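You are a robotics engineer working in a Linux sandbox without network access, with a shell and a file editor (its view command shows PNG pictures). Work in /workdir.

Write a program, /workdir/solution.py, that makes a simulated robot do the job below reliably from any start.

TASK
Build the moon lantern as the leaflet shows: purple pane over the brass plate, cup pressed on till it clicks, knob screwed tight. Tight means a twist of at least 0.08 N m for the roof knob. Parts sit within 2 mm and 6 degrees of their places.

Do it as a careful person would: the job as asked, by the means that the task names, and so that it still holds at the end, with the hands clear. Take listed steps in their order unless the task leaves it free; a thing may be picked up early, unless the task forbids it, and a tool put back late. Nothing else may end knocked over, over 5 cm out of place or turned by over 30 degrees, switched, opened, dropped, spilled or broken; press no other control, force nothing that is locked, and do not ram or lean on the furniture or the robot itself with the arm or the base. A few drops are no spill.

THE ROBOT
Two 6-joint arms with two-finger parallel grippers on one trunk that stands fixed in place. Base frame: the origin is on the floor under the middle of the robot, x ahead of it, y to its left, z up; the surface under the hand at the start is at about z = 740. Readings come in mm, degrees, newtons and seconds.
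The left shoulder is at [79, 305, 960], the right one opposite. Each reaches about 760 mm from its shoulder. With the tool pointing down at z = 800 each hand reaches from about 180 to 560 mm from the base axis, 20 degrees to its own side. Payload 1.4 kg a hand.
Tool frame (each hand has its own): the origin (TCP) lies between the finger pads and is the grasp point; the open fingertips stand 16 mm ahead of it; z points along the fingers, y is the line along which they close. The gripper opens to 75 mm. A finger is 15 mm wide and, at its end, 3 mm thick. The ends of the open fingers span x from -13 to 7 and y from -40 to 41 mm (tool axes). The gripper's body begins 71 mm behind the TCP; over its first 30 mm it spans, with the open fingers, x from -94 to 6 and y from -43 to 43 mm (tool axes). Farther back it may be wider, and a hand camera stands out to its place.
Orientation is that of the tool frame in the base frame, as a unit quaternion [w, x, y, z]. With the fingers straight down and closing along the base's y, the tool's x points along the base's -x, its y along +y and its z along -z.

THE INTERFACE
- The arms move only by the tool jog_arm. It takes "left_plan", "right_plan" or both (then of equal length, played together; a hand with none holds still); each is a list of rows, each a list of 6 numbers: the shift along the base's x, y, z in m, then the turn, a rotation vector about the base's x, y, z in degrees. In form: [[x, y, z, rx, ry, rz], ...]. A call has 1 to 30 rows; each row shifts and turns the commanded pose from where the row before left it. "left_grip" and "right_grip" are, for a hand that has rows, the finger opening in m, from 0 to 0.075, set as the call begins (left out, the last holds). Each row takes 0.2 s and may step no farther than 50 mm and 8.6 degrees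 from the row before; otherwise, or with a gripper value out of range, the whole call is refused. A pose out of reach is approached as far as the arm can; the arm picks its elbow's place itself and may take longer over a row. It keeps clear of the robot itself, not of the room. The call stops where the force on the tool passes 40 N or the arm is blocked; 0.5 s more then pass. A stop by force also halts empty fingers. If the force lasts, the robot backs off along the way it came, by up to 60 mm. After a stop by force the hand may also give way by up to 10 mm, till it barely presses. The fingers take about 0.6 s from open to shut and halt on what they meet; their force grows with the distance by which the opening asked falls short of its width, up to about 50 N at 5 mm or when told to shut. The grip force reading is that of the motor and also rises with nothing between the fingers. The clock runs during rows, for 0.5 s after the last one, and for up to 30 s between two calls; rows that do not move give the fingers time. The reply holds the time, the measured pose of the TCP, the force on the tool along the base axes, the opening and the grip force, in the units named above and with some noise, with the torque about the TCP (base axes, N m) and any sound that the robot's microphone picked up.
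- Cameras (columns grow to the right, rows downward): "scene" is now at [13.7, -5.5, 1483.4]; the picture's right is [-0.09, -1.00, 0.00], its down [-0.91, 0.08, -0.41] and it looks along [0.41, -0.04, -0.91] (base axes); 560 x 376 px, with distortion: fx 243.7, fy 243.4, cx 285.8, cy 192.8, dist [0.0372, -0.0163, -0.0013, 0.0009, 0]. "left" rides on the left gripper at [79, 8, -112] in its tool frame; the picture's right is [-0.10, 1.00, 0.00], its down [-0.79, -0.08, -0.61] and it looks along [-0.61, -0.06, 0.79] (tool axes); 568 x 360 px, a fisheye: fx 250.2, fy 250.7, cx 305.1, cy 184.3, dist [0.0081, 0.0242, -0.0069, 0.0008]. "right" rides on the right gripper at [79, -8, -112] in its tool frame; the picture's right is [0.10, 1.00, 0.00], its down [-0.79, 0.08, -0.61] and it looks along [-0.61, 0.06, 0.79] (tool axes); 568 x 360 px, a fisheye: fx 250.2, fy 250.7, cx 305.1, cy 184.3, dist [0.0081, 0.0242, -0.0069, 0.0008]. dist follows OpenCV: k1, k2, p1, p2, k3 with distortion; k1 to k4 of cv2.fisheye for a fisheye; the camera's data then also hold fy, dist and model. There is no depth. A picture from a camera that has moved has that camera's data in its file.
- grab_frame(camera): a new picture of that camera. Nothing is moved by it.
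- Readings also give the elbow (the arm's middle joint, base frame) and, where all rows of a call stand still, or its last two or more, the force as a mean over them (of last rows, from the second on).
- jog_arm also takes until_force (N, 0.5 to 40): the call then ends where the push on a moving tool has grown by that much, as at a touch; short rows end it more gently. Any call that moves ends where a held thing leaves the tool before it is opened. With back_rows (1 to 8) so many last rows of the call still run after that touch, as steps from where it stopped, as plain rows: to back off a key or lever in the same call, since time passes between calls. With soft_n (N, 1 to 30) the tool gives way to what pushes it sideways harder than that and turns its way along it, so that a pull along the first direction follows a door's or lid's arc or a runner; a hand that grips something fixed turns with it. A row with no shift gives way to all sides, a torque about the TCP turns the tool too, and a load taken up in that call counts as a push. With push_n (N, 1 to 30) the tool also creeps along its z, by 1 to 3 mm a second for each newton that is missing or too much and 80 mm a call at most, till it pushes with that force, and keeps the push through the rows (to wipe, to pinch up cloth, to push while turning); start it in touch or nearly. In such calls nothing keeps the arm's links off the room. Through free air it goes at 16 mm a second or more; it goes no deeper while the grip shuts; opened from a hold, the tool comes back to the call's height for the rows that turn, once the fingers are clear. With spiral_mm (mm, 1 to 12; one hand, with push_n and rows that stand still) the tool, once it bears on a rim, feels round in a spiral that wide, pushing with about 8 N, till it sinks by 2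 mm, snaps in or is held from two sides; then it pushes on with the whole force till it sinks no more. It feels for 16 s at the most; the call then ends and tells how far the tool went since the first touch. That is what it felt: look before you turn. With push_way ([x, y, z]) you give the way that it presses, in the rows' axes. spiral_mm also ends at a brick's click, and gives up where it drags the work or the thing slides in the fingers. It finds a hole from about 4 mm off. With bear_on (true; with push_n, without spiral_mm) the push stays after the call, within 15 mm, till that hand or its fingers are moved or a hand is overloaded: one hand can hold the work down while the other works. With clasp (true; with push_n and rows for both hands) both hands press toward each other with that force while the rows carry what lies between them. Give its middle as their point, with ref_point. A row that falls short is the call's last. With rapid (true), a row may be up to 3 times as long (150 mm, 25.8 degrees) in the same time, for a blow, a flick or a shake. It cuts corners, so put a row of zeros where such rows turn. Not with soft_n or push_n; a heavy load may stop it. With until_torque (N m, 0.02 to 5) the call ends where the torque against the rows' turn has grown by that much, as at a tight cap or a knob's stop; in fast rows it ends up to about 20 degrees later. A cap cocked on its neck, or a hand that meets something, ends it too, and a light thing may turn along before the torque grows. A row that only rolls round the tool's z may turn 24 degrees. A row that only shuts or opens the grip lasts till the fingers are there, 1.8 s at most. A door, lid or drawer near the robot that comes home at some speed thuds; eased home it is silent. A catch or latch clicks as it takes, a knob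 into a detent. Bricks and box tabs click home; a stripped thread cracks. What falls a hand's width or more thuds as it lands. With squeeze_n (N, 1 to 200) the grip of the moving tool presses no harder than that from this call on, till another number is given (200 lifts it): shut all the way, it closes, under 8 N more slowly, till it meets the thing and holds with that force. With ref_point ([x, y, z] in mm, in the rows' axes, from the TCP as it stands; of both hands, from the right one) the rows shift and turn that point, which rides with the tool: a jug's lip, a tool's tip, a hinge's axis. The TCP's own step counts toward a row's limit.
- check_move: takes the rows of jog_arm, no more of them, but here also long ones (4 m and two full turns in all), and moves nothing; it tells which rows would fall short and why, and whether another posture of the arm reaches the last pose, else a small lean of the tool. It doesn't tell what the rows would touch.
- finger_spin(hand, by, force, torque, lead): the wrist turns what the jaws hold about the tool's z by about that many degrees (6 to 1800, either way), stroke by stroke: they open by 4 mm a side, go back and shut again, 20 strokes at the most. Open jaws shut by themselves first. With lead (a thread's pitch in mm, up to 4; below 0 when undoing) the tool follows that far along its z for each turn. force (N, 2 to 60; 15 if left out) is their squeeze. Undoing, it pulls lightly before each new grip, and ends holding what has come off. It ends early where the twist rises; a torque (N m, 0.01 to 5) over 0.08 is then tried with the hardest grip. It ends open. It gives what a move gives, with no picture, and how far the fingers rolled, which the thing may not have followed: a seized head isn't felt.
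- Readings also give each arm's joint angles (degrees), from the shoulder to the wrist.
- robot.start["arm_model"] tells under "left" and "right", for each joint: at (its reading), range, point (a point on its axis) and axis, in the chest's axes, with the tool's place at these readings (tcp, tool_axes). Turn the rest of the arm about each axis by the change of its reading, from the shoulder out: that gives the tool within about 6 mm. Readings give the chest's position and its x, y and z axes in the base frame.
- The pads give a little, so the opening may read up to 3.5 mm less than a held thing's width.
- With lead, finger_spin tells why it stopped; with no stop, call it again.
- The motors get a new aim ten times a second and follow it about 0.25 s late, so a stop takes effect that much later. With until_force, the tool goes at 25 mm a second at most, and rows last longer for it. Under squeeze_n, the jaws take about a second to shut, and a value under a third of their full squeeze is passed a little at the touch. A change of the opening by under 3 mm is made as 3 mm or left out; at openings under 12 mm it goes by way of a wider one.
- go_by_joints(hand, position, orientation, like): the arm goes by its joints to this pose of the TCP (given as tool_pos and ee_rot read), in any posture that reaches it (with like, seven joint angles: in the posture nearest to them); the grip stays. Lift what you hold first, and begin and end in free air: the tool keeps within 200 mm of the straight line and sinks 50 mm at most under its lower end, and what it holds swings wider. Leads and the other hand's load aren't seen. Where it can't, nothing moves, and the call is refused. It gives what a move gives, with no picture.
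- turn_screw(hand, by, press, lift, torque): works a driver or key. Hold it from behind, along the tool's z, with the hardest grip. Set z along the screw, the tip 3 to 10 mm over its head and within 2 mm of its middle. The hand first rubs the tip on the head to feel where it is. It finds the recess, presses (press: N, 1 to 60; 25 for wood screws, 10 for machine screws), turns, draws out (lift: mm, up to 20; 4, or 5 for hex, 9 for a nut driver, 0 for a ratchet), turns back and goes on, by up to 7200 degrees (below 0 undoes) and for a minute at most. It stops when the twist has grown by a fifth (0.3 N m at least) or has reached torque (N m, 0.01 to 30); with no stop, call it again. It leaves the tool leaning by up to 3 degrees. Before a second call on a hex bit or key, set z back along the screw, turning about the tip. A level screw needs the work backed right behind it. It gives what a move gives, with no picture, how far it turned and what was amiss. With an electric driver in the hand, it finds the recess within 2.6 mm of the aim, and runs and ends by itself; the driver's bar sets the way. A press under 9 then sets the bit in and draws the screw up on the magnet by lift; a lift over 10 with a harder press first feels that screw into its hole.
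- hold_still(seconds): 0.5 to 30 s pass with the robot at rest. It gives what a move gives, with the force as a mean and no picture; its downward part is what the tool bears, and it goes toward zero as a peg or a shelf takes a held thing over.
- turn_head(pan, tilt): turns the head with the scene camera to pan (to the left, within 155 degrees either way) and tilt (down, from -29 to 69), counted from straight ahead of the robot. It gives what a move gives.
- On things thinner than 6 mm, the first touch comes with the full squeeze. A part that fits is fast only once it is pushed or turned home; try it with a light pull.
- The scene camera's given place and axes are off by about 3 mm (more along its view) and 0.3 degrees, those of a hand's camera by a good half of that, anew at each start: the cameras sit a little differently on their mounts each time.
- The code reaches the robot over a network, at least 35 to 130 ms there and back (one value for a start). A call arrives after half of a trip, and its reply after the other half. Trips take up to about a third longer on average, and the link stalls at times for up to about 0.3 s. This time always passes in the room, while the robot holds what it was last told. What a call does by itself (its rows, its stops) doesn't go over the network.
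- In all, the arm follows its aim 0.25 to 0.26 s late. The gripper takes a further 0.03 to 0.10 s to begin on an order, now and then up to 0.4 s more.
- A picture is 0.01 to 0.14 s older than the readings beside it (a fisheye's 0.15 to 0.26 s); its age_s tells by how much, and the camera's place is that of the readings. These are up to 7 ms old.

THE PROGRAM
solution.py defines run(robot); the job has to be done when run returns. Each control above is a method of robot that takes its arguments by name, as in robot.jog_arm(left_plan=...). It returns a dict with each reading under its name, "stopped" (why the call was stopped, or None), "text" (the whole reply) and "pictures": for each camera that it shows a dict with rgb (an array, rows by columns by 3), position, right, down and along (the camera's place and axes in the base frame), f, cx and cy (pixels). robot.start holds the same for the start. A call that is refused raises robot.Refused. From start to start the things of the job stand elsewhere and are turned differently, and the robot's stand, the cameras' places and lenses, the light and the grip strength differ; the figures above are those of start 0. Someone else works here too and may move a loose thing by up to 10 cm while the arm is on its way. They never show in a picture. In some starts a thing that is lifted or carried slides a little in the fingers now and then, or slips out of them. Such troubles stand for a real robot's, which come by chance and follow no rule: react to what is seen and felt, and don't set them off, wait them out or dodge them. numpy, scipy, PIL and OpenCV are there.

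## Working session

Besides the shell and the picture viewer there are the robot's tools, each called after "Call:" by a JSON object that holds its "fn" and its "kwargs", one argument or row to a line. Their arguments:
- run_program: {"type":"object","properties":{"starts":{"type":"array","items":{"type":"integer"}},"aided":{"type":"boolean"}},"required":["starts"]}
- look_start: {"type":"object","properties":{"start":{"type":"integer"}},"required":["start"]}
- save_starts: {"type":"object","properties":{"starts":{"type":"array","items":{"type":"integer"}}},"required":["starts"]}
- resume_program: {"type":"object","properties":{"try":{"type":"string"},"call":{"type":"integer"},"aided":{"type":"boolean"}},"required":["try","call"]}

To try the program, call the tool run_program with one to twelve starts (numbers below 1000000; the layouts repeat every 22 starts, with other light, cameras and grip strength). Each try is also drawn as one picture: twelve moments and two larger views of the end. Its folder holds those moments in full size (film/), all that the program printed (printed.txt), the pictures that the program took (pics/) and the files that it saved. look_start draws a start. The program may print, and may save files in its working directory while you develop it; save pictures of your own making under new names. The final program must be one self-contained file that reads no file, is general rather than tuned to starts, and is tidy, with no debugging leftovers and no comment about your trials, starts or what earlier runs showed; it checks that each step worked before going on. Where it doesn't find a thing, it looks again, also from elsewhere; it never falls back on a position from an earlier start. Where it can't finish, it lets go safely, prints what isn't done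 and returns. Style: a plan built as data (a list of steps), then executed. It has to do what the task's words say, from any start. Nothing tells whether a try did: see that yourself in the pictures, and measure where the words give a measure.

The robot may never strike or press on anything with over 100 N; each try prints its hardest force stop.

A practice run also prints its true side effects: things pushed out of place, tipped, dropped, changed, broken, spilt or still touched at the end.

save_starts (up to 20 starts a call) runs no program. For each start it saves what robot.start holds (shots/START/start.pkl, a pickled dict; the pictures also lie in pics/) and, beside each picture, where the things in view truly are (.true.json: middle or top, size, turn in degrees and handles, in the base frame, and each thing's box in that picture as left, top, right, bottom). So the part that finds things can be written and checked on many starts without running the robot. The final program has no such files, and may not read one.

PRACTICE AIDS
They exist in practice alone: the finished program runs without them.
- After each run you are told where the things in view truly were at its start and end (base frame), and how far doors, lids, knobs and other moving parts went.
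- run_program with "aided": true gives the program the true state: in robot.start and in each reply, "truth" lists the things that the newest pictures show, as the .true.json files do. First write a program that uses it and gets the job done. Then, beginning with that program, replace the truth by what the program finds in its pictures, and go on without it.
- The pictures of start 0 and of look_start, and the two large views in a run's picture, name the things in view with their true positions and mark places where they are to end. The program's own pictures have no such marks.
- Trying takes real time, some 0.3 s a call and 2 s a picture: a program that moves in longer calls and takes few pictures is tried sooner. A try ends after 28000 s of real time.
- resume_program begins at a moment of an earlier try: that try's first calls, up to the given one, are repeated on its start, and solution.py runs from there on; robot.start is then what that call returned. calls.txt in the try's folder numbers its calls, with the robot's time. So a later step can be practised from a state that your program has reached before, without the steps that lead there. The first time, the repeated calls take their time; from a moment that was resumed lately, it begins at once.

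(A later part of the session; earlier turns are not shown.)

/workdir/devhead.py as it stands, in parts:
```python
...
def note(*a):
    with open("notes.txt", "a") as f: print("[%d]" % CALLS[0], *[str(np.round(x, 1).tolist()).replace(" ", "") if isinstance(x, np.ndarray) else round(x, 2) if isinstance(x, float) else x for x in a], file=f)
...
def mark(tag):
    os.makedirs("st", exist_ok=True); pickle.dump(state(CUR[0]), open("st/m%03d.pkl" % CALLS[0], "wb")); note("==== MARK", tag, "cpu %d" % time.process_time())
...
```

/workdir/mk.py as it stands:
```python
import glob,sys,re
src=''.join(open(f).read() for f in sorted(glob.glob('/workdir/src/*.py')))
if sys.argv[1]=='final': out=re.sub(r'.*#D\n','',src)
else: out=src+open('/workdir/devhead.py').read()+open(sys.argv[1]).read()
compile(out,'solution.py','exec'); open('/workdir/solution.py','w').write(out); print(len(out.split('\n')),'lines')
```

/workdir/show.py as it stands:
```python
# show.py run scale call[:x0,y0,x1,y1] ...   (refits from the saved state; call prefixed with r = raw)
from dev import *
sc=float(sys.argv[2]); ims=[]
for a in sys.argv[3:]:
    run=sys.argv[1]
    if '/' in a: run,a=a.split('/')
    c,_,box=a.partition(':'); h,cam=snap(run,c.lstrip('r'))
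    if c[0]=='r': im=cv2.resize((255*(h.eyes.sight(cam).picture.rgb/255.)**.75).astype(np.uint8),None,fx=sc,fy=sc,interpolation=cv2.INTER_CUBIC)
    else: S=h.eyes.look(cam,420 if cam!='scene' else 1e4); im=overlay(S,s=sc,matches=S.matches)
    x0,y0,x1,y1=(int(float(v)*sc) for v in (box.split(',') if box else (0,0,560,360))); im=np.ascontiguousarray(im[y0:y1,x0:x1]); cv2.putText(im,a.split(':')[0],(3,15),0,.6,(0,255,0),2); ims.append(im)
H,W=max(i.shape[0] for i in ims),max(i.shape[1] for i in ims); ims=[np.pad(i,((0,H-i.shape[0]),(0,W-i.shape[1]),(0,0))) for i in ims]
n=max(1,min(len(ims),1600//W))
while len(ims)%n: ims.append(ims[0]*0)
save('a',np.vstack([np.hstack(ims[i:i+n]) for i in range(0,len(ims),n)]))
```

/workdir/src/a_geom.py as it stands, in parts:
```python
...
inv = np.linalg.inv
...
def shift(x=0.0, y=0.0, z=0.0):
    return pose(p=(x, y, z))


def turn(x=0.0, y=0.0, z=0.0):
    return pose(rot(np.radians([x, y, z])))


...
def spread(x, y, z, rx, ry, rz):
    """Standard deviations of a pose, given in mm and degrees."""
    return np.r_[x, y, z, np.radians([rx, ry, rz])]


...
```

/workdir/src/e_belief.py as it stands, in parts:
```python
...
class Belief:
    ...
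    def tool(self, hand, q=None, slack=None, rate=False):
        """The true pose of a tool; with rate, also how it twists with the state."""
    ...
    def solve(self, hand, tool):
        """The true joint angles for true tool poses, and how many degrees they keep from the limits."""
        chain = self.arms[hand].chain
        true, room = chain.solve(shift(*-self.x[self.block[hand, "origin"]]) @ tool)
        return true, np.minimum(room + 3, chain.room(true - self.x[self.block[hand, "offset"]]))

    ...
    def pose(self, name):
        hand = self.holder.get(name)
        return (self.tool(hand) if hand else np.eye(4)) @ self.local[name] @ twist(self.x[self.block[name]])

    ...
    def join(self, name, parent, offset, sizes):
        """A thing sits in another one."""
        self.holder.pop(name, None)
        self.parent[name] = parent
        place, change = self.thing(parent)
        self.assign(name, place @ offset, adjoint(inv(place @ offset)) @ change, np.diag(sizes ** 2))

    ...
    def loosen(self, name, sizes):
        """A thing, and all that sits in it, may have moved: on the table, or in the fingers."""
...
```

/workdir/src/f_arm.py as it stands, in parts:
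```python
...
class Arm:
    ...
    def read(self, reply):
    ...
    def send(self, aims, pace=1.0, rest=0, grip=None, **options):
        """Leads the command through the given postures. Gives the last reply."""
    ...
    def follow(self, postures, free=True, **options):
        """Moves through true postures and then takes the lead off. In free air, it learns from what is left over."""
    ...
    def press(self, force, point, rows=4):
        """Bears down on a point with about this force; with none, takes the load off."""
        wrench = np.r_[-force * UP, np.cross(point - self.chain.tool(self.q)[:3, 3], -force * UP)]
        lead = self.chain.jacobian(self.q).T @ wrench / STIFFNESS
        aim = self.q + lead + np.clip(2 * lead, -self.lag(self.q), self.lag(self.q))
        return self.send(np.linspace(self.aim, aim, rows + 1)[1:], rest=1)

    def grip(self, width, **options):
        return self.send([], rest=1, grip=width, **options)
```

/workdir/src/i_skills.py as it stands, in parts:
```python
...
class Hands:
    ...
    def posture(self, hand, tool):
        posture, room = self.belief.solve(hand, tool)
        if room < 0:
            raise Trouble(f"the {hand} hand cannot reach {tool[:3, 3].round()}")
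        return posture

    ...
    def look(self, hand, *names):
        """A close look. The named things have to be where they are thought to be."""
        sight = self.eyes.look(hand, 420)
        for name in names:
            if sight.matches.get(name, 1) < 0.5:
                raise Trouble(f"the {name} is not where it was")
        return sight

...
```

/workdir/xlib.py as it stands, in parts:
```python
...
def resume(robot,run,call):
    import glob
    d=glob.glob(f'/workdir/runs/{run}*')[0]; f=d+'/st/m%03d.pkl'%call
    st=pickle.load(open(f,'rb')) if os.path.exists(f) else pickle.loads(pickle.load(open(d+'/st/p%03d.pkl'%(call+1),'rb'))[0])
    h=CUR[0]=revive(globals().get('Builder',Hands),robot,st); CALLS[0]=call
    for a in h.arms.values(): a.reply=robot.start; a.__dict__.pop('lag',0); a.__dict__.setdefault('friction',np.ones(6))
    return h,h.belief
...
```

View /workdir/v/a.png

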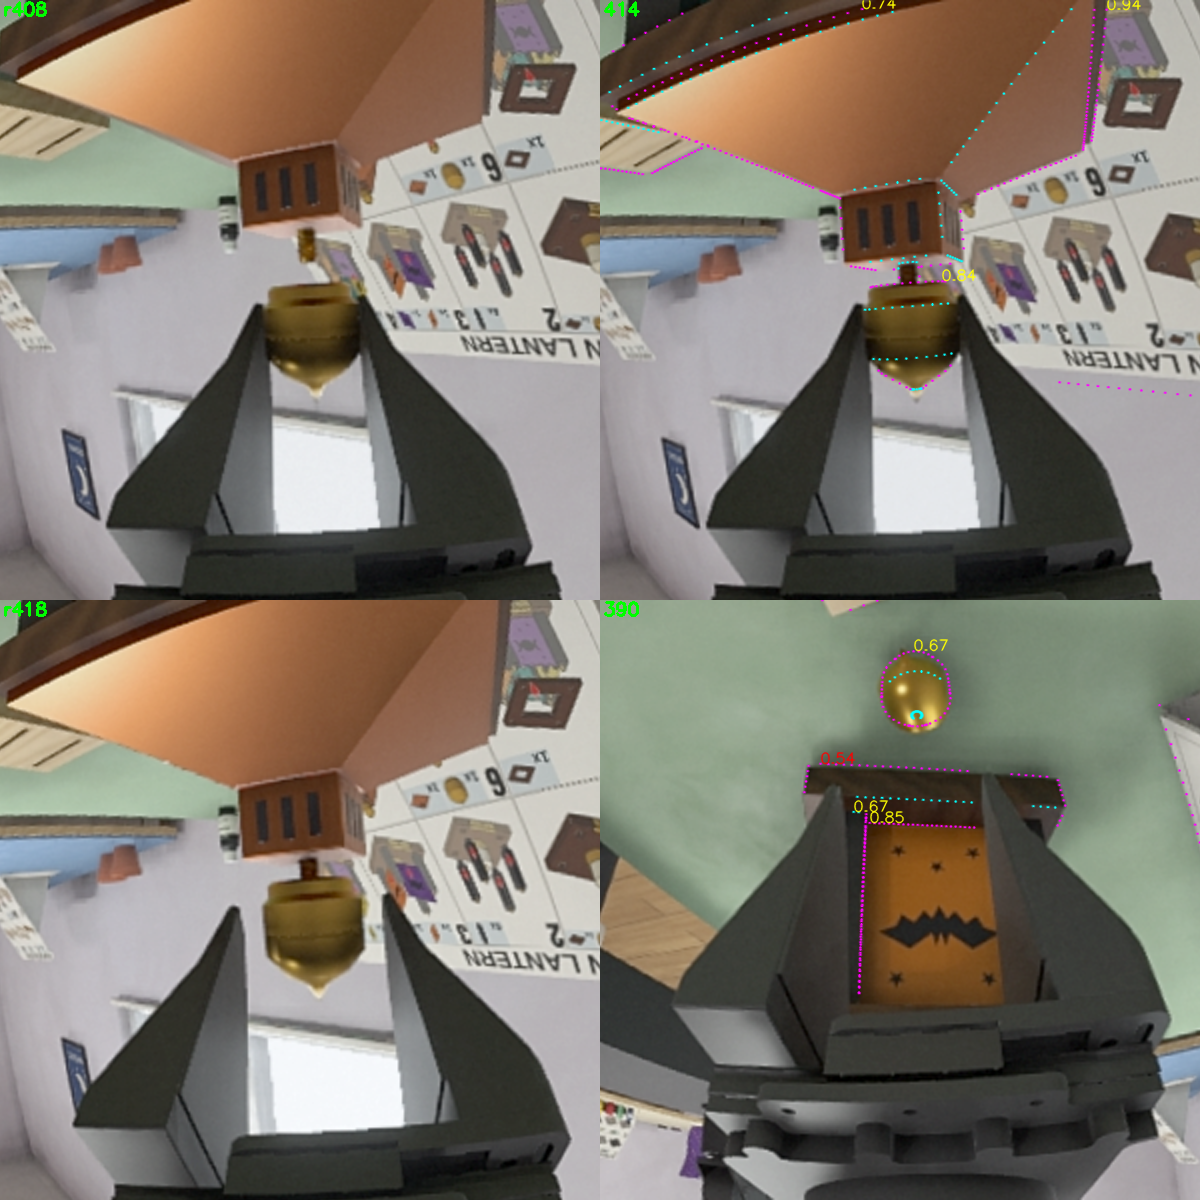

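Call:
{"fn": "resume_program", "kwargs": {
  "try": "022_start0",
  "call": 417,
  "aided": true
}}

```text
start 0: the program ran to its end; ended at 1039 s after 15 calls; force stops 0; side effects: ml roof is still touched; picture: runs/023_start0/film.png
truly, at the start (base frame, mm): lantern base middle [391.0, -50.0, 754.0], turned 65.0 degrees; battery candle middle [309.0, 343.0, 771.0], turned -12.0 degrees; grooved post middle [444.0, 329.0, 809.0], turned -91.0 degrees; grooved post middle [444.0, 269.0, 809.0], turned -1.0 degrees; grooved post middle [443.0, 209.0, 809.0], turned -91.0 degrees; grooved post middle [442.0, 149.0, 809.0], turned -1.0 degrees; lantern pane middle [384.0, -394.0, 797.0], turned -105.0 degrees; lantern pane middle [276.0, -365.0, 797.0], turned -105.0 degrees; lantern pane middle [438.0, -409.0, 797.0], turned -105.0 degrees; lantern pane middle [330.0, -380.0, 797.0], turned -105.0 degrees; lantern crown middle [277.0, 168.0, 746.0], turned -95.0 degrees; lantern roof middle [402.0, -220.0, 773.0], turned -86.0 degrees; candle cup middle [250.0, -261.0, 750.0], turned 2.0 degrees; roof knob middle [428.0, 72.0, 754.0], turned 83.0 degrees; pane holder middle [359.0, -388.0, 752.0], turned -105.0 degrees; post holder middle [443.0, 239.0, 750.0], turned -91.0 degrees
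truly, at the end (base frame, mm): lantern base middle [391.0, -50.0, 754.0], turned 65.0 degrees; grooved post middle [369.0, 9.0, 811.0], turned -115.0 degrees; grooved post middle [331.0, -72.0, 811.0], turned -25.0 degrees; lantern pane middle [350.0, -31.0, 811.0], turned 65.0 degrees; lantern crown middle [392.0, -50.0, 868.0], turned -24.0 degrees; lantern roof middle [392.0, -50.0, 899.0], turned -113.0 degrees; roof knob middle [392.0, -50.0, 946.0], turned 141.0 degrees; leaflet middle [683.0, -166.0, 873.0], turned -75.0 degrees; post holder middle [446.0, 239.0, 750.0], turned -90.0 degrees; pane holder middle [359.0, -388.0, 752.0], turned -105.0 degrees
```

```bash
cd /workdir && cat runs/023_start0/notes.txt
```

```text
[419] 1.51 right [31.1,28.2,76.3,75.5,0.1,102.0]
[419] travel left [130.0,560.0,1000.0] 2 0
[420] travel right [389.0,-53.0,999.0] 1 0
[422] pick knob [1.8,-1.6,0.2]
[425]   at [-1.9,-1.2,0.5]
[426]   at [-1.3,-0.3,-1.0]
[428]   width 27.1
[428] ==== MARK gripped cpu 3
[428] [31.6,27.7,76.8,72.8,-0.5,100.9] [([391.0, -50.0, 754.0], 65.0, 0), ([391.0, -50.0, 899.0], -116.0, 0), ([391.0, -50.0, 946.0], 139.0, 0)]
[429]    >> finger_spin ['fingers rolled: 3.0', 'strokes: 3']
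[429] [31.5,25.9,87.4,64.5,-1.7,117.2] [389.5, -46.6, 917.9] 74.5 [([391.0, -50.0, 754.0], 65.0, 0), ([390.0, -50.0, 899.0], -115.0, 0), ([390.0, -50.0, 946.0], 140.0, 0)] None
[431]    >> finger_spin ['fingers rolled: 3.0', 'strokes: 3', 'stopped: the arm has no room for the strokes']
[431] [31.2,26.6,84.7,67.4,-1.8,117.4] [391.0, -47.8, 924.1] 35.9 [([391.0, -50.0, 754.0], 65.0, 0), ([392.0, -50.0, 899.0], -113.0, 0), ([392.0, -50.0, 946.0], 141.0, 0)] the arm has no room for the strokes
```

```bash
cd /workdir && python - <<'E'
import pickle
L=pickle.load(open('runs/023_start0/log.pkl','rb'))
for c,n,kw,r in L[-7:]:
    print(c,n,r['time_s'],r['right_tool_pos'],r['right_ee_rot'],r['right_contact_force'],r['right_ft_torque'],r['right_width'],r['right_gripper_force'])
print(L[-4][3]['text']); print([k for k in L[-4][3]])
E
python show.py 023 1.3 427 r430 r432
```

```text
426 jog_arm 942.3 [389.3, -44.7, 951.6] [0.006, 0.568, 0.823, 0.022] [0.0, -1.2, 0.0] [0.03, 0.0, 0.02] 51.4 0.0Traceback (most recent call last):
  File "<stdin>", line 4, in <module>
KeyError: 'time_s'
```

View /workdir/v/a.png

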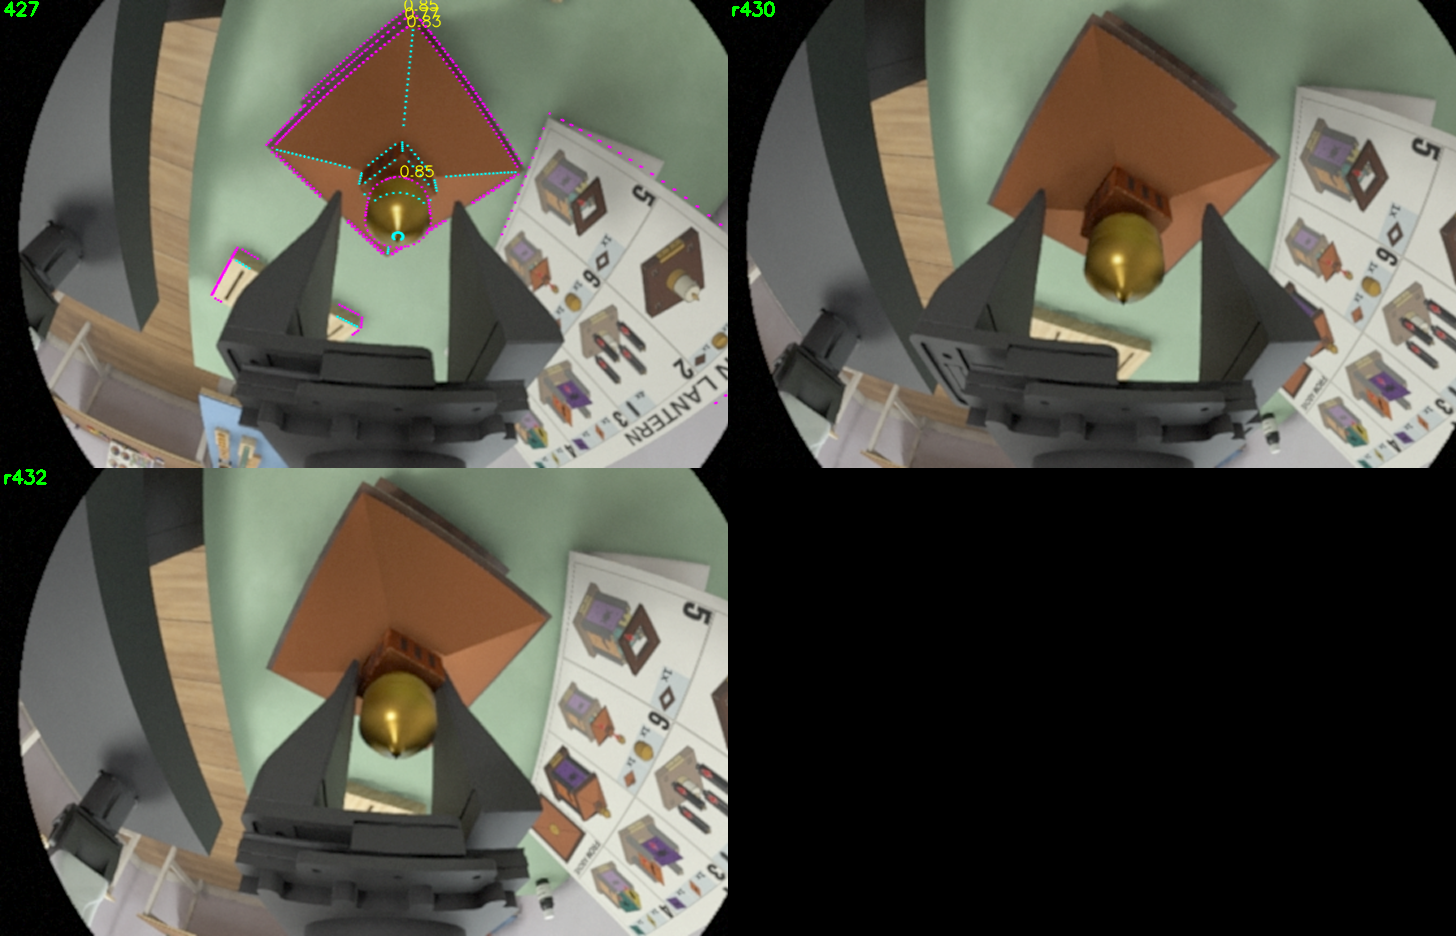

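```bash
cd /workdir && cat > x7.py <<'E'
exec(open('/workdir/xlib.py').read())
def kn(reply): return ' '.join('%s(%s/%d/%d)'%(t['name'].split()[-1][:4],','.join('%d'%v for v in t['centre']),t['yaw'],t['tilt']) for t in reply.get('truth',[]) if 'knob' in t['name'] or 'base' in t['name'] or 'roof' in t['name'])
def main(robot):
    h,b=resume(robot,'023',428); hand='right'; a=h.arms[hand]; b.holder.pop('knob'); b.join('knob','roof',shift(z=62.3),spread(.3,.3,1,.5,.5,0))
    def at(j6,dz=0):
        T=np.array([shift(z=dz)@b.pose('knob')@shift(z=13)@turn(z=y)@turn(y=180)@shift(z=-7) for y in np.arange(0,360,1.)])
        q,room=b.solve(hand,T); k=np.abs(np.degrees(q[:,5])-j6).argmin(); return q[k],room[k]
    note([(j,round(at(j)[1],1)) for j in range(-110,111,20)])
    def st(tag): note(tag,'off',(inv(b.pose('knob'))@b.tool(hand))[:3,3],'q6',np.degrees(a.q[5]),kn(a.reply),'F',np.array(a.reply[hand+'_contact_force']),a.reply[hand+'_ft_torque'][2])
    for i in range(10):
        a.grip(44); a.follow([at(j)[0] for j in np.linspace(105,56,5)],pace=.7); st('back')
        b.loosen('knob',spread(0,0,1,0,0,0)); h.look(hand); st('  seen')
        a.grip(0,squeeze_n=20); a.follow([at(j,-.7)[0] for j in np.linspace(62,112,6)],pace=.5,free=False); st('TURN')
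    mark('x')
E
python mk.py x7.py
```

```text
1691 lines
```

Call:
{"fn": "resume_program", "kwargs": {
  "try": "023_start0",
  "call": 428,
  "aided": true
}}

```text
start 0: the program ran to its end; ended at 1075 s after 50 calls; force stops 0; side effects: ml knob is still touched; picture: runs/024_start0/film.png
truly, at the start (base frame, mm): lantern base middle [391.0, -50.0, 754.0], turned 65.0 degrees; battery candle middle [309.0, 343.0, 771.0], turned -12.0 degrees; grooved post middle [444.0, 329.0, 809.0], turned -91.0 degrees; grooved post middle [444.0, 269.0, 809.0], turned -1.0 degrees; grooved post middle [443.0, 209.0, 809.0], turned -91.0 degrees; grooved post middle [442.0, 149.0, 809.0], turned -1.0 degrees; lantern pane middle [384.0, -394.0, 797.0], turned -105.0 degrees; lantern pane middle [276.0, -365.0, 797.0], turned -105.0 degrees; lantern pane middle [438.0, -409.0, 797.0], turned -105.0 degrees; lantern pane middle [330.0, -380.0, 797.0], turned -105.0 degrees; lantern crown middle [277.0, 168.0, 746.0], turned -95.0 degrees; lantern roof middle [402.0, -220.0, 773.0], turned -86.0 degrees; candle cup middle [250.0, -261.0, 750.0], turned 2.0 degrees; roof knob middle [428.0, 72.0, 754.0], turned 83.0 degrees; pane holder middle [359.0, -388.0, 752.0], turned -105.0 degrees; post holder middle [443.0, 239.0, 750.0], turned -91.0 degrees
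truly, at the end (base frame, mm): lantern base middle [391.0, -50.0, 754.0], turned 65.0 degrees; grooved post middle [369.0, 10.0, 811.0], turned -115.0 degrees; grooved post middle [330.0, -71.0, 811.0], turned -25.0 degrees; lantern pane middle [350.0, -30.0, 811.0], turned 64.0 degrees; lantern crown middle [390.0, -49.0, 868.0], turned -26.0 degrees; lantern roof middle [390.0, -48.0, 899.0], turned -116.0 degrees; roof knob middle [390.0, -48.0, 944.0], turned -53.0 degrees; leaflet middle [683.0, -166.0, 873.0], turned -75.0 degrees; post holder middle [446.0, 239.0, 750.0], turned -90.0 degrees; pane holder middle [359.0, -388.0, 752.0], turned -105.0 degrees
```

```bash
cd /workdir && cat runs/024_start0/notes.txt
```

```text
[428] [(-110, np.float64(7.4)), (-90, np.float64(14.2)), (-70, np.float64(11.9)), (-50, np.float64(9.4)), (-30, np.float64(7.3)), (-10, np.float64(5.9)), (10, np.float64(5.9)), (30, np.float64(7.3)), (50, np.float64(9.4)), (70, np.float64(11.9)), (90, np.float64(14.2)), (110, np.float64(9.2))]
[430] back off [-0.3,1.4,19.9] q6 55.5 base(391,-50,754/65/0) roof(391,-50,899/-116/0) knob(391,-50,946/139/0) F [4.2,3.0,2.0] -0.05
[431]   seen off [1.5,0.9,19.5] q6 55.5 base(391,-50,754/65/0) roof(391,-50,899/-116/0) knob(391,-50,946/139/0) F [4.2,3.0,2.0] -0.05
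[433] TURN off [-1.7,1.2,18.5] q6 110.3 base(391,-50,754/65/0) roof(390,-50,899/-115/0) knob(390,-50,946/84/0) F [2.7,1.4,2.0] 0.05
[435] back off [-0.5,0.5,18.6] q6 55.3 base(391,-50,754/65/0) roof(390,-50,899/-115/0) knob(390,-50,945/84/0) F [2.7,1.8,1.0] 0.0
[436]   seen off [2.0,-0.7,18.3] q6 55.3 base(391,-50,754/65/0) roof(390,-50,899/-115/0) knob(390,-50,945/84/0) F [2.7,1.8,1.0] 0.0
[438] TURN off [-1.9,0.1,18.1] q6 110.5 base(391,-50,754/65/0) roof(390,-50,899/-116/0) knob(390,-50,945/28/0) F [-1.2,-0.6,-0.7] 0.03
[440] back off [0.3,-0.3,18.1] q6 55.3 base(391,-50,754/65/0) roof(390,-50,899/-115/0) knob(390,-50,945/28/0) F [0.0,0.5,-0.3] -0.06
[441]   seen off [2.5,-1.3,17.7] q6 55.3 base(391,-50,754/65/0) roof(390,-50,899/-115/0) knob(390,-50,945/28/0) F [0.0,0.5,-0.3] -0.06
[443] TURN off [-1.1,1.0,17.9] q6 110.51 base(391,-50,754/65/0) roof(390,-49,899/-116/0) knob(390,-49,945/-28/0) F [0.4,-1.4,-0.8] 0.06
[445] back off [-0.2,1.5,19.2] q6 55.5 base(391,-50,754/65/0) roof(390,-50,899/-115/0) knob(390,-50,945/-28/0) F [6.4,2.9,3.0] 0.0
[446]      low: post 4 0.62
[446]   seen off [2.1,0.3,18.8] q6 55.5 base(391,-50,754/65/0) roof(390,-50,899/-115/0) knob(390,-50,945/-28/0) F [6.4,2.9,3.0] 0.0
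[448] TURN off [-1.1,1.1,18.6] q6 110.4 base(391,-50,754/65/0) roof(390,-49,899/-116/0) knob(390,-48,945/-83/0) F [2.5,1.2,0.2] 0.04
[450] back off [-0.0,-0.1,18.7] q6 55.3 base(391,-50,754/65/0) roof(390,-50,899/-115/0) knob(390,-50,945/-83/0) F [6.8,3.9,2.7] -0.05
[451]      low: post 4 0.59
[451]   seen off [2.0,-1.2,18.3] q6 55.3 base(391,-50,754/65/0) roof(390,-50,899/-115/0) knob(390,-50,945/-83/0) F [6.8,3.9,2.7] -0.05
[453] TURN off [-0.8,-0.0,17.5] q6 110.7 base(391,-50,754/65/0) roof(390,-49,899/-116/0) knob(390,-49,945/-138/0) F [1.7,0.6,-0.2] -0.01
[455] back off [-0.6,0.2,19.6] q6 55.5 base(391,-50,754/65/0) roof(390,-50,899/-115/0) knob(390,-50,945/-138/0) F [4.4,2.4,2.4] -0.03
[456]      low: post 4 0.56
[456]   seen off [0.6,-0.5,19.6] q6 55.5 base(391,-50,754/65/0) roof(390,-50,899/-115/0) knob(390,-50,945/-138/0) F [4.4,2.4,2.4] -0.03
[458] TURN off [-1.7,1.4,19.1] q6 110.4 base(391,-50,754/65/0) roof(390,-49,899/-116/0) knob(390,-49,945/167/0) F [0.8,0.0,-1.0] 0.05
[460] back off [0.4,0.0,19.0] q6 55.2 base(391,-50,754/65/0) roof(390,-50,899/-115/0) knob(390,-50,945/167/0) F [2.5,0.8,1.4] 0.01
[461]      low: post 4 0.57
[461]   seen off [2.1,-0.9,19.0] q6 55.2 base(391,-50,754/65/0) roof(390,-50,899/-115/0) knob(390,-50,945/167/0) F [2.5,0.8,1.4] 0.01
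[463] TURN off [-1.4,1.0,19.0] q6 110.7 base(391,-50,754/65/0) roof(390,-49,899/-116/0) knob(390,-49,945/114/0) F [-1.0,-1.3,-0.2] 0.02
[465] back off [-0.1,-0.7,18.7] q6 55.4 base(391,-50,754/65/0) roof(390,-50,899/-115/0) knob(390,-50,945/114/0) F [2.0,1.9,0.8] 0.01
[466]   seen off [1.6,-1.3,18.8] q6 55.4 base(391,-50,754/65/0) roof(390,-50,899/-115/0) knob(390,-50,945/114/0) F [2.0,1.9,0.8] 0.01
[468] TURN off [-1.1,-0.1,18.5] q6 110.5 base(391,-50,754/65/0) roof(390,-50,899/-116/0) knob(390,-50,944/58/0) F [-1.8,-1.8,0.6] -0.02
[470] back off [-0.3,0.7,19.1] q6 55.4 base(391,-50,754/65/0) roof(390,-50,899/-115/0) knob(390,-50,944/58/0) F [4.0,2.3,0.8] -0.01
[471]   seen off [0.5,0.3,19.0] q6 55.4 base(391,-50,754/65/0) roof(390,-50,899/-115/0) knob(390,-50,944/58/0) F [4.0,2.3,0.8] -0.01
[473] TURN off [-1.6,1.4,18.7] q6 110.7 base(391,-50,754/65/0) roof(390,-49,899/-116/0) knob(390,-49,944/2/0) F [-1.8,-0.5,-1.4] 0.06
[475] back off [-0.1,0.1,19.8] q6 55.5 base(391,-50,754/65/0) roof(390,-49,899/-116/0) knob(390,-49,944/2/0) F [2.9,1.7,0.9] -0.02
[476]   seen off [1.6,-1.0,19.7] q6 55.5 base(391,-50,754/65/0) roof(390,-49,899/-116/0) knob(390,-49,944/2/0) F [2.9,1.7,0.9] -0.02
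[478] TURN off [-1.4,1.6,19.7] q6 110.8 base(391,-50,754/65/0) roof(390,-48,899/-116/0) knob(390,-48,944/-53/0) F [0.9,0.4,1.4] 0.02
[478] ==== MARK x cpu 7
```

```bash
cd /workdir && cat > x7.py <<'E'
exec(open('/workdir/xlib.py').read())
def kn(reply): return ' '.join('%s(%s/%d/%d)'%(t['name'].split()[-1][:4],','.join('%d'%v for v in t['centre']),t['yaw'],t['tilt']) for t in reply.get('truth',[]) if 'knob' in t['name'] or 'base' in t['name'] or 'roof' in t['name'])
def yaw(reply,n): return [t['yaw'] for t in reply['truth'] if n in t['name']][0]
def main(robot):
    h,b=resume(robot,'024',478); hand='right'; a=h.arms[hand]
    def at(j6,dz=0):
        T=np.array([shift(z=dz)@b.pose('knob')@shift(z=13)@turn(z=y)@turn(y=180)@shift(z=-7) for y in np.arange(0,360,1.)])
        q,room=b.solve(hand,T); k=np.abs(np.degrees(q[:,5])-j6).argmin(); return q[k],room[k]
    def st(tag): note(tag,'off',(inv(b.pose('knob'))@b.tool(hand))[:3,3],'q6',np.degrees(a.q[5]),kn(a.reply),'F',np.array(a.reply[hand+'_contact_force']),a.reply[hand+'_ft_torque'][2])
    for i in range(12):
        a.grip(46); a.follow([at(j)[0] for j in np.linspace(105,-105,15)],pace=.9); st('back')
        b.loosen('knob',spread(0,0,1,0,0,0)); h.look(hand); st('  seen'); note('gap',(inv(b.pose('roof'))@b.pose('knob'))[2,3]-56)
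        a.grip(0,squeeze_n=20); mark('g')
        try: a.follow([at(j,-1)[0] for j in np.linspace(-95,105,15)],pace=.6,free=False,until_torque=.12)
        except Trouble as t: st('STOP'); break
        st('TURN')
        if abs(yaw(a.reply,'base')-65)>4: break
    mark('x')
E
python mk.py x7.py
```

```text
1695 lines
```

Call:
{"fn": "resume_program", "kwargs": {
  "try": "024_start0",
  "call": 478,
  "aided": true
}}

```text
start 0: the program ran to its end; ended at 1330 s after 62 calls; force stops 0; side effects: ml knob is still touched; picture: runs/025_start0/film.png
truly, at the start (base frame, mm): lantern base middle [391.0, -50.0, 754.0], turned 65.0 degrees; battery candle middle [309.0, 343.0, 771.0], turned -12.0 degrees; grooved post middle [444.0, 329.0, 809.0], turned -91.0 degrees; grooved post middle [444.0, 269.0, 809.0], turned -1.0 degrees; grooved post middle [443.0, 209.0, 809.0], turned -91.0 degrees; grooved post middle [442.0, 149.0, 809.0], turned -1.0 degrees; lantern pane middle [384.0, -394.0, 797.0], turned -105.0 degrees; lantern pane middle [276.0, -365.0, 797.0], turned -105.0 degrees; lantern pane middle [438.0, -409.0, 797.0], turned -105.0 degrees; lantern pane middle [330.0, -380.0, 797.0], turned -105.0 degrees; lantern crown middle [277.0, 168.0, 746.0], turned -95.0 degrees; lantern roof middle [402.0, -220.0, 773.0], turned -86.0 degrees; candle cup middle [250.0, -261.0, 750.0], turned 2.0 degrees; roof knob middle [428.0, 72.0, 754.0], turned 83.0 degrees; pane holder middle [359.0, -388.0, 752.0], turned -105.0 degrees; post holder middle [443.0, 239.0, 750.0], turned -91.0 degrees
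truly, at the end (base frame, mm): lantern base middle [390.0, -50.0, 754.0], turned 64.0 degrees; grooved post middle [369.0, 10.0, 811.0], turned -116.0 degrees; grooved post middle [330.0, -71.0, 811.0], turned -26.0 degrees; lantern pane middle [350.0, -30.0, 811.0], turned 64.0 degrees; lantern crown middle [390.0, -50.0, 868.0], turned -26.0 degrees; lantern roof middle [390.0, -50.0, 899.0], turned -116.0 degrees; roof knob middle [390.0, -49.0, 940.0], turned 146.0 degrees; leaflet middle [683.0, -166.0, 873.0], turned -75.0 degrees; post holder middle [446.0, 239.0, 750.0], turned -90.0 degrees; pane holder middle [359.0, -388.0, 752.0], turned -105.0 degrees
```

```bash
cd /workdir && grep -v "low:\|MARK" runs/025_start0/notes.txt
```

```text
[481] back off [-2.3,1.6,18.1] q6 -105.9 base(391,-50,754/65/0) roof(390,-50,899/-116/0) knob(390,-50,944/-53/0) F [-0.2,1.0,0.0] -0.02
[482]   seen off [-3.3,1.7,18.3] q6 -105.9 base(391,-50,754/65/0) roof(390,-50,899/-116/0) knob(390,-50,944/-53/0) F [-0.2,1.0,0.0] -0.02
[482] gap 5.24
[486] TURN off [0.1,-0.3,17.9] q6 103.3 base(390,-50,754/65/0) roof(390,-49,899/-117/0) knob(390,-49,944/90/0) F [0.2,-0.9,-0.5] 0.0
[489] back off [-1.4,0.3,18.3] q6 -106.4 base(390,-50,754/65/0) roof(390,-50,899/-116/0) knob(390,-50,943/91/0) F [-0.4,-0.2,-1.6] -0.03
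[490]   seen off [-2.7,0.7,18.6] q6 -106.4 base(390,-50,754/65/0) roof(390,-50,899/-116/0) knob(390,-50,943/91/0) F [-0.4,-0.2,-1.6] -0.03
[490] gap 4.74
[494] TURN off [-0.1,0.9,18.7] q6 103.3 base(390,-50,754/65/0) roof(391,-49,899/-117/1) knob(391,-48,944/-131/1) F [-1.0,-0.8,0.9] 0.01
[497] back off [-0.0,1.2,19.1] q6 -106.5 base(390,-50,754/65/0) roof(390,-50,899/-116/0) knob(390,-50,943/-130/0) F [4.8,4.8,2.5] -0.02
[498]   seen off [-0.8,1.0,19.5] q6 -106.5 base(390,-50,754/65/0) roof(390,-50,899/-116/0) knob(390,-50,943/-130/0) F [4.8,4.8,2.5] -0.02
[498] gap 4.2
[502] TURN off [-1.8,1.5,18.4] q6 103.4 base(390,-50,754/65/0) roof(390,-49,899/-117/0) knob(390,-49,943/6/0) F [-1.2,-1.7,-0.6] 0.01
[505] back off [-0.8,-0.4,19.1] q6 -106.3 base(390,-50,754/65/0) roof(390,-50,899/-116/0) knob(390,-50,942/7/0) F [0.5,0.6,0.9] 0.01
[506]   seen off [-1.1,-0.9,19.9] q6 -106.3 base(390,-50,754/65/0) roof(390,-50,899/-116/0) knob(390,-50,942/7/0) F [0.5,0.6,0.9] 0.01
[506] gap 3.56
[510] TURN off [-1.7,1.8,19.8] q6 103.4 base(390,-50,754/65/0) roof(390,-49,899/-117/1) knob(390,-48,942/146/1) F [-0.2,0.1,0.5] 0.03
[513] back off [-0.0,0.3,19.7] q6 -106.2 base(390,-50,754/65/0) roof(390,-50,899/-116/0) knob(390,-50,942/146/0) F [3.2,3.4,1.0] -0.01
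[514]   seen off [-0.3,0.1,20.2] q6 -106.2 base(390,-50,754/65/0) roof(390,-50,899/-116/0) knob(390,-50,942/146/0) F [3.2,3.4,1.0] -0.01
[514] gap 2.86
[518] TURN off [-1.4,2.1,19.0] q6 103.3 base(390,-50,754/65/0) roof(390,-49,899/-116/1) knob(390,-48,942/-76/1) F [2.8,1.6,0.0] 0.0
[521] back off [-1.1,1.2,19.2] q6 -106.0 base(390,-50,754/65/0) roof(390,-50,899/-116/0) knob(390,-50,941/-75/0) F [1.5,2.1,-0.9] -0.07
[522]   seen off [-1.2,0.7,19.8] q6 -106.0 base(390,-50,754/65/0) roof(390,-50,899/-116/0) knob(390,-50,941/-75/0) F [1.5,2.1,-0.9] -0.07
[522] gap 2.25
[526] TURN off [-1.9,1.7,19.6] q6 103.3 base(390,-50,754/65/0) roof(390,-48,899/-117/1) knob(390,-48,941/63/1) F [-0.4,-0.7,-0.9] -0.02
[529] back off [-2.0,-0.1,19.9] q6 -106.3 base(390,-50,754/65/0) roof(390,-50,899/-116/0) knob(390,-50,940/64/0) F [0.0,0.6,0.2] 0.02
[530]   seen off [-1.8,-0.6,20.5] q6 -106.3 base(390,-50,754/65/0) roof(390,-50,899/-116/0) knob(390,-50,940/64/0) F [0.0,0.6,0.2] 0.02
[530] gap 1.69
[534] TURN off [-1.8,2.0,20.3] q6 103.6 base(390,-50,754/64/0) roof(390,-48,899/-117/1) knob(390,-48,940/-158/1) F [-0.8,-1.8,0.1] 0.06
[537] back off [-2.9,-0.4,19.5] q6 -106.3 base(390,-50,754/64/0) roof(390,-50,899/-116/0) knob(390,-50,940/-157/0) F [-3.5,-2.1,-2.5] 0.01
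[538]   seen off [-3.2,-0.2,20.0] q6 -106.3 base(390,-50,754/64/0) roof(390,-50,899/-116/0) knob(390,-50,940/-157/0) F [-3.5,-2.1,-2.5] 0.01
[538] gap 1.19
[540]    >> jog_arm ['stopped in row 17 (right hand): the torque grew by the amount asked; the commanded pose is now the measured one']
[540] STOP off [-2.0,3.2,20.1] q6 -50.6 base(390,-50,754/64/0) roof(390,-50,899/-117/0) knob(390,-49,940/146/0) F [1.4,1.8,1.3] -0.07
```

```bash
cd /workdir && cat > x7.py <<'E'
exec(open('/workdir/xlib.py').read())
def kn(reply): return ' '.join('%s(%s/%d/%d)'%(t['name'].split()[-1][:4],','.join('%d'%v for v in t['centre']),t['yaw'],t['tilt']) for t in reply.get('truth',[]) if 'knob' in t['name'] or 'base' in t['name'] or 'roof' in t['name'])
def yaw(reply,n): return [t['yaw'] for t in reply['truth'] if n in t['name']][0]
def main(robot):
    h,b=resume(robot,'025',540); hand='right'; a=h.arms[hand]
    def at(j6,dz=0):
        T=np.array([shift(z=dz)@b.pose('knob')@shift(z=13)@turn(z=y)@turn(y=180)@shift(z=-7) for y in np.arange(0,360,.5)])
        q,room=b.solve(hand,T); k=np.abs(np.degrees(q[:,5])-j6).argmin(); return q[k],room[k]
    def st(tag): note(tag,'off',(inv(b.pose('knob'))@b.tool(hand))[:3,3],'q6',np.degrees(a.q[5]),'lag',np.degrees(a.aim-a.q),kn(a.reply),'F',np.array(a.reply[hand+'_contact_force']),a.reply[hand+'_ft_torque'][2])
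    a.grip(46); st('open'); a.follow([at(j)[0] for j in (-70,-60,-50)],pace=.5); h.look(hand); st('back'); a.grip(0,squeeze_n=30); st('shut')
    for i in range(4):
        try: a.follow([at(j,-1)[0] for j in np.degrees(b.posture(hand)[5])+np.linspace(3,15,5)],pace=.15,free=False,until_torque=[.1,.15,.2,.3][i])
        except Trouble as t: pass
        st('TURN')
    for i in range(8):
        q=b.posture(hand); d=at(np.degrees(q[5])+10)[0]-at(np.degrees(q[5]))[0]
        a.send([a.aim+d*.15],rest=2); st('step')
    a.press(0,b.tool(hand)[:3,3],2); a.grip(46); st('open')
    mark('x')
E
python mk.py x7.py
```

```text
1696 lines
```

Call:
{"fn": "resume_program", "kwargs": {
  "try": "025_start0",
  "call": 540,
  "aided": true
}}

```text
start 0: the program ran to its end; ended at 1377 s after 18 calls; force stops 0; side effects: none; picture: runs/026_start0/film.png
truly, at the start (base frame, mm): lantern base middle [391.0, -50.0, 754.0], turned 65.0 degrees; battery candle middle [309.0, 343.0, 771.0], turned -12.0 degrees; grooved post middle [444.0, 329.0, 809.0], turned -91.0 degrees; grooved post middle [444.0, 269.0, 809.0], turned -1.0 degrees; grooved post middle [443.0, 209.0, 809.0], turned -91.0 degrees; grooved post middle [442.0, 149.0, 809.0], turned -1.0 degrees; lantern pane middle [384.0, -394.0, 797.0], turned -105.0 degrees; lantern pane middle [276.0, -365.0, 797.0], turned -105.0 degrees; lantern pane middle [438.0, -409.0, 797.0], turned -105.0 degrees; lantern pane middle [330.0, -380.0, 797.0], turned -105.0 degrees; lantern crown middle [277.0, 168.0, 746.0], turned -95.0 degrees; lantern roof middle [402.0, -220.0, 773.0], turned -86.0 degrees; candle cup middle [250.0, -261.0, 750.0], turned 2.0 degrees; roof knob middle [428.0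, 72.0, 754.0], turned 83.0 degrees; pane holder middle [359.0, -388.0, 752.0], turned -105.0 degrees; post holder middle [443.0, 239.0, 750.0], turned -91.0 degrees
truly, at the end (base frame, mm): lantern base middle [389.0, -51.0, 754.0], turned 56.0 degrees; grooved post middle [401.0, -113.0, 811.0], turned 56.0 degrees; grooved post middle [377.0, 12.0, 811.0], turned -124.0 degrees; grooved post middle [326.0, -63.0, 811.0], turned -34.0 degrees; lantern pane middle [352.0, -25.0, 811.0], turned 56.0 degrees; lantern crown middle [389.0, -51.0, 868.0], turned -34.0 degrees; lantern roof middle [389.0, -51.0, 899.0], turned -125.0 degrees; roof knob middle [389.0, -51.0, 940.0], turned 129.0 degrees; leaflet middle [683.0, -166.0, 873.0], turned -75.0 degrees; post holder middle [446.0, 239.0, 750.0], turned -90.0 degrees; pane holder middle [359.0, -388.0, 752.0], turned -105.0 degrees
```

```bash
cd /workdir && grep -v "low:\|MARK" runs/026_start0/notes.txt; cat runs/026_start0/printed.txt
```

```text
[541] open off [-2.1,2.2,19.1] q6 -51.3 lag [-0.0,0.0,-0.4,0.0,0.0,0.7] base(390,-50,754/64/0) roof(391,-50,899/-116/0) knob(391,-50,940/146/0) F [1.0,1.5,0.2] -0.03
[543] back off [0.6,-1.1,17.3] q6 -52.09 lag [0.1,-0.1,-0.2,-0.1,0.1,0.5] base(390,-50,754/64/0) roof(391,-50,899/-116/0) knob(391,-50,940/146/0) F [0.8,1.1,0.3] 0.02
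[544] shut off [0.8,-1.1,17.3] q6 -52.19 lag [0.0,-0.1,-0.2,-0.1,0.1,0.6] base(390,-50,754/64/0) roof(390,-50,899/-116/0) knob(390,-50,940/146/0) F [1.3,1.6,-0.4] -0.04
[545] TURN off [0.4,-0.7,17.6] q6 -39.1 lag [-0.1,-0.2,-0.1,-0.3,-0.0,2.2] base(390,-50,754/64/0) roof(390,-50,899/-118/0) knob(390,-50,940/136/0) F [3.1,2.5,1.7] 0.33
[546] TURN off [-0.4,-0.1,17.6] q6 -24.8 lag [-0.1,-0.1,-0.2,0.1,0.0,0.7] base(390,-50,754/64/0) roof(390,-51,899/-117/0) knob(390,-50,940/136/0) F [0.0,-0.6,-0.2] 0.02
[547] TURN off [-0.3,-1.0,17.7] q6 -12.3 lag [-0.2,-0.0,-0.3,-0.2,-0.1,2.6] base(389,-51,754/59/0) roof(389,-51,899/-124/0) knob(389,-51,940/130/0) F [0.7,-0.7,0.3] 0.41
[548] TURN off [-0.7,-0.3,17.9] q6 1.1 lag [-0.2,-0.2,-0.0,-0.2,0.0,1.4] base(389,-51,754/56/0) roof(388,-50,899/-126/0) knob(388,-50,940/128/0) F [7.4,6.0,3.0] 0.16
[549] step off [-0.7,-0.4,17.9] q6 1.3 lag [-0.3,-0.2,-0.0,-0.2,0.0,2.7] base(389,-51,754/56/0) roof(388,-50,899/-126/0) knob(388,-50,940/128/0) F [8.6,6.6,4.2] 0.3
[550] step off [-0.9,-0.2,17.8] q6 3.1 lag [-0.4,-0.3,0.1,-0.2,-0.2,2.4] base(389,-51,754/56/0) roof(388,-50,899/-126/0) knob(388,-50,940/128/0) F [9.8,7.2,6.4] 0.25
[551] step off [-1.1,-0.4,17.7] q6 4.8 lag [-0.4,-0.3,0.1,-0.3,-0.2,2.3] base(389,-51,754/56/0) roof(388,-50,899/-126/0) knob(388,-50,940/128/0) F [3.6,3.4,2.1] 0.22
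[552] step off [-1.3,-0.3,17.7] q6 6.5 lag [-0.4,-0.4,0.2,-0.3,-0.3,2.1] base(389,-51,754/56/0) roof(388,-50,899/-126/0) knob(388,-50,940/128/0) F [2.7,1.6,1.6] 0.18
[553] step off [-1.5,-0.0,17.7] q6 8.6 lag [-0.4,-0.5,0.3,-0.4,-0.4,1.5] base(389,-51,754/56/0) roof(388,-50,899/-126/0) knob(388,-50,940/128/0) F [-0.3,-0.4,0.2] 0.15
[554] step off [-1.2,-0.4,17.6] q6 10.1 lag [-0.3,-0.3,0.1,-0.2,-0.3,1.5] base(389,-51,754/56/0) roof(388,-50,899/-126/0) knob(388,-50,940/128/0) F [5.6,4.7,2.9] 0.14
[555] step off [-1.4,-0.5,17.6] q6 10.91 lag [-0.4,-0.5,0.3,-0.4,-0.4,2.1] base(389,-51,754/56/0) roof(388,-50,899/-126/0) knob(388,-50,940/128/0) F [1.3,-0.2,0.4] 0.22
[556] step off [-1.2,-0.2,17.7] q6 12.0 lag [-0.5,-0.6,0.5,-0.4,-0.4,2.5] base(389,-51,754/56/0) roof(388,-50,899/-126/0) knob(388,-50,940/128/0) F [7.2,5.7,3.3] 0.29
[558] open off [-2.1,-0.3,17.5] q6 11.8 lag [-0.2,0.0,-0.1,-0.0,-0.0,0.2] base(389,-51,754/56/0) roof(389,-51,899/-125/0) knob(389,-51,940/129/0) F [-1.8,-1.9,-1.4] 0.01
```

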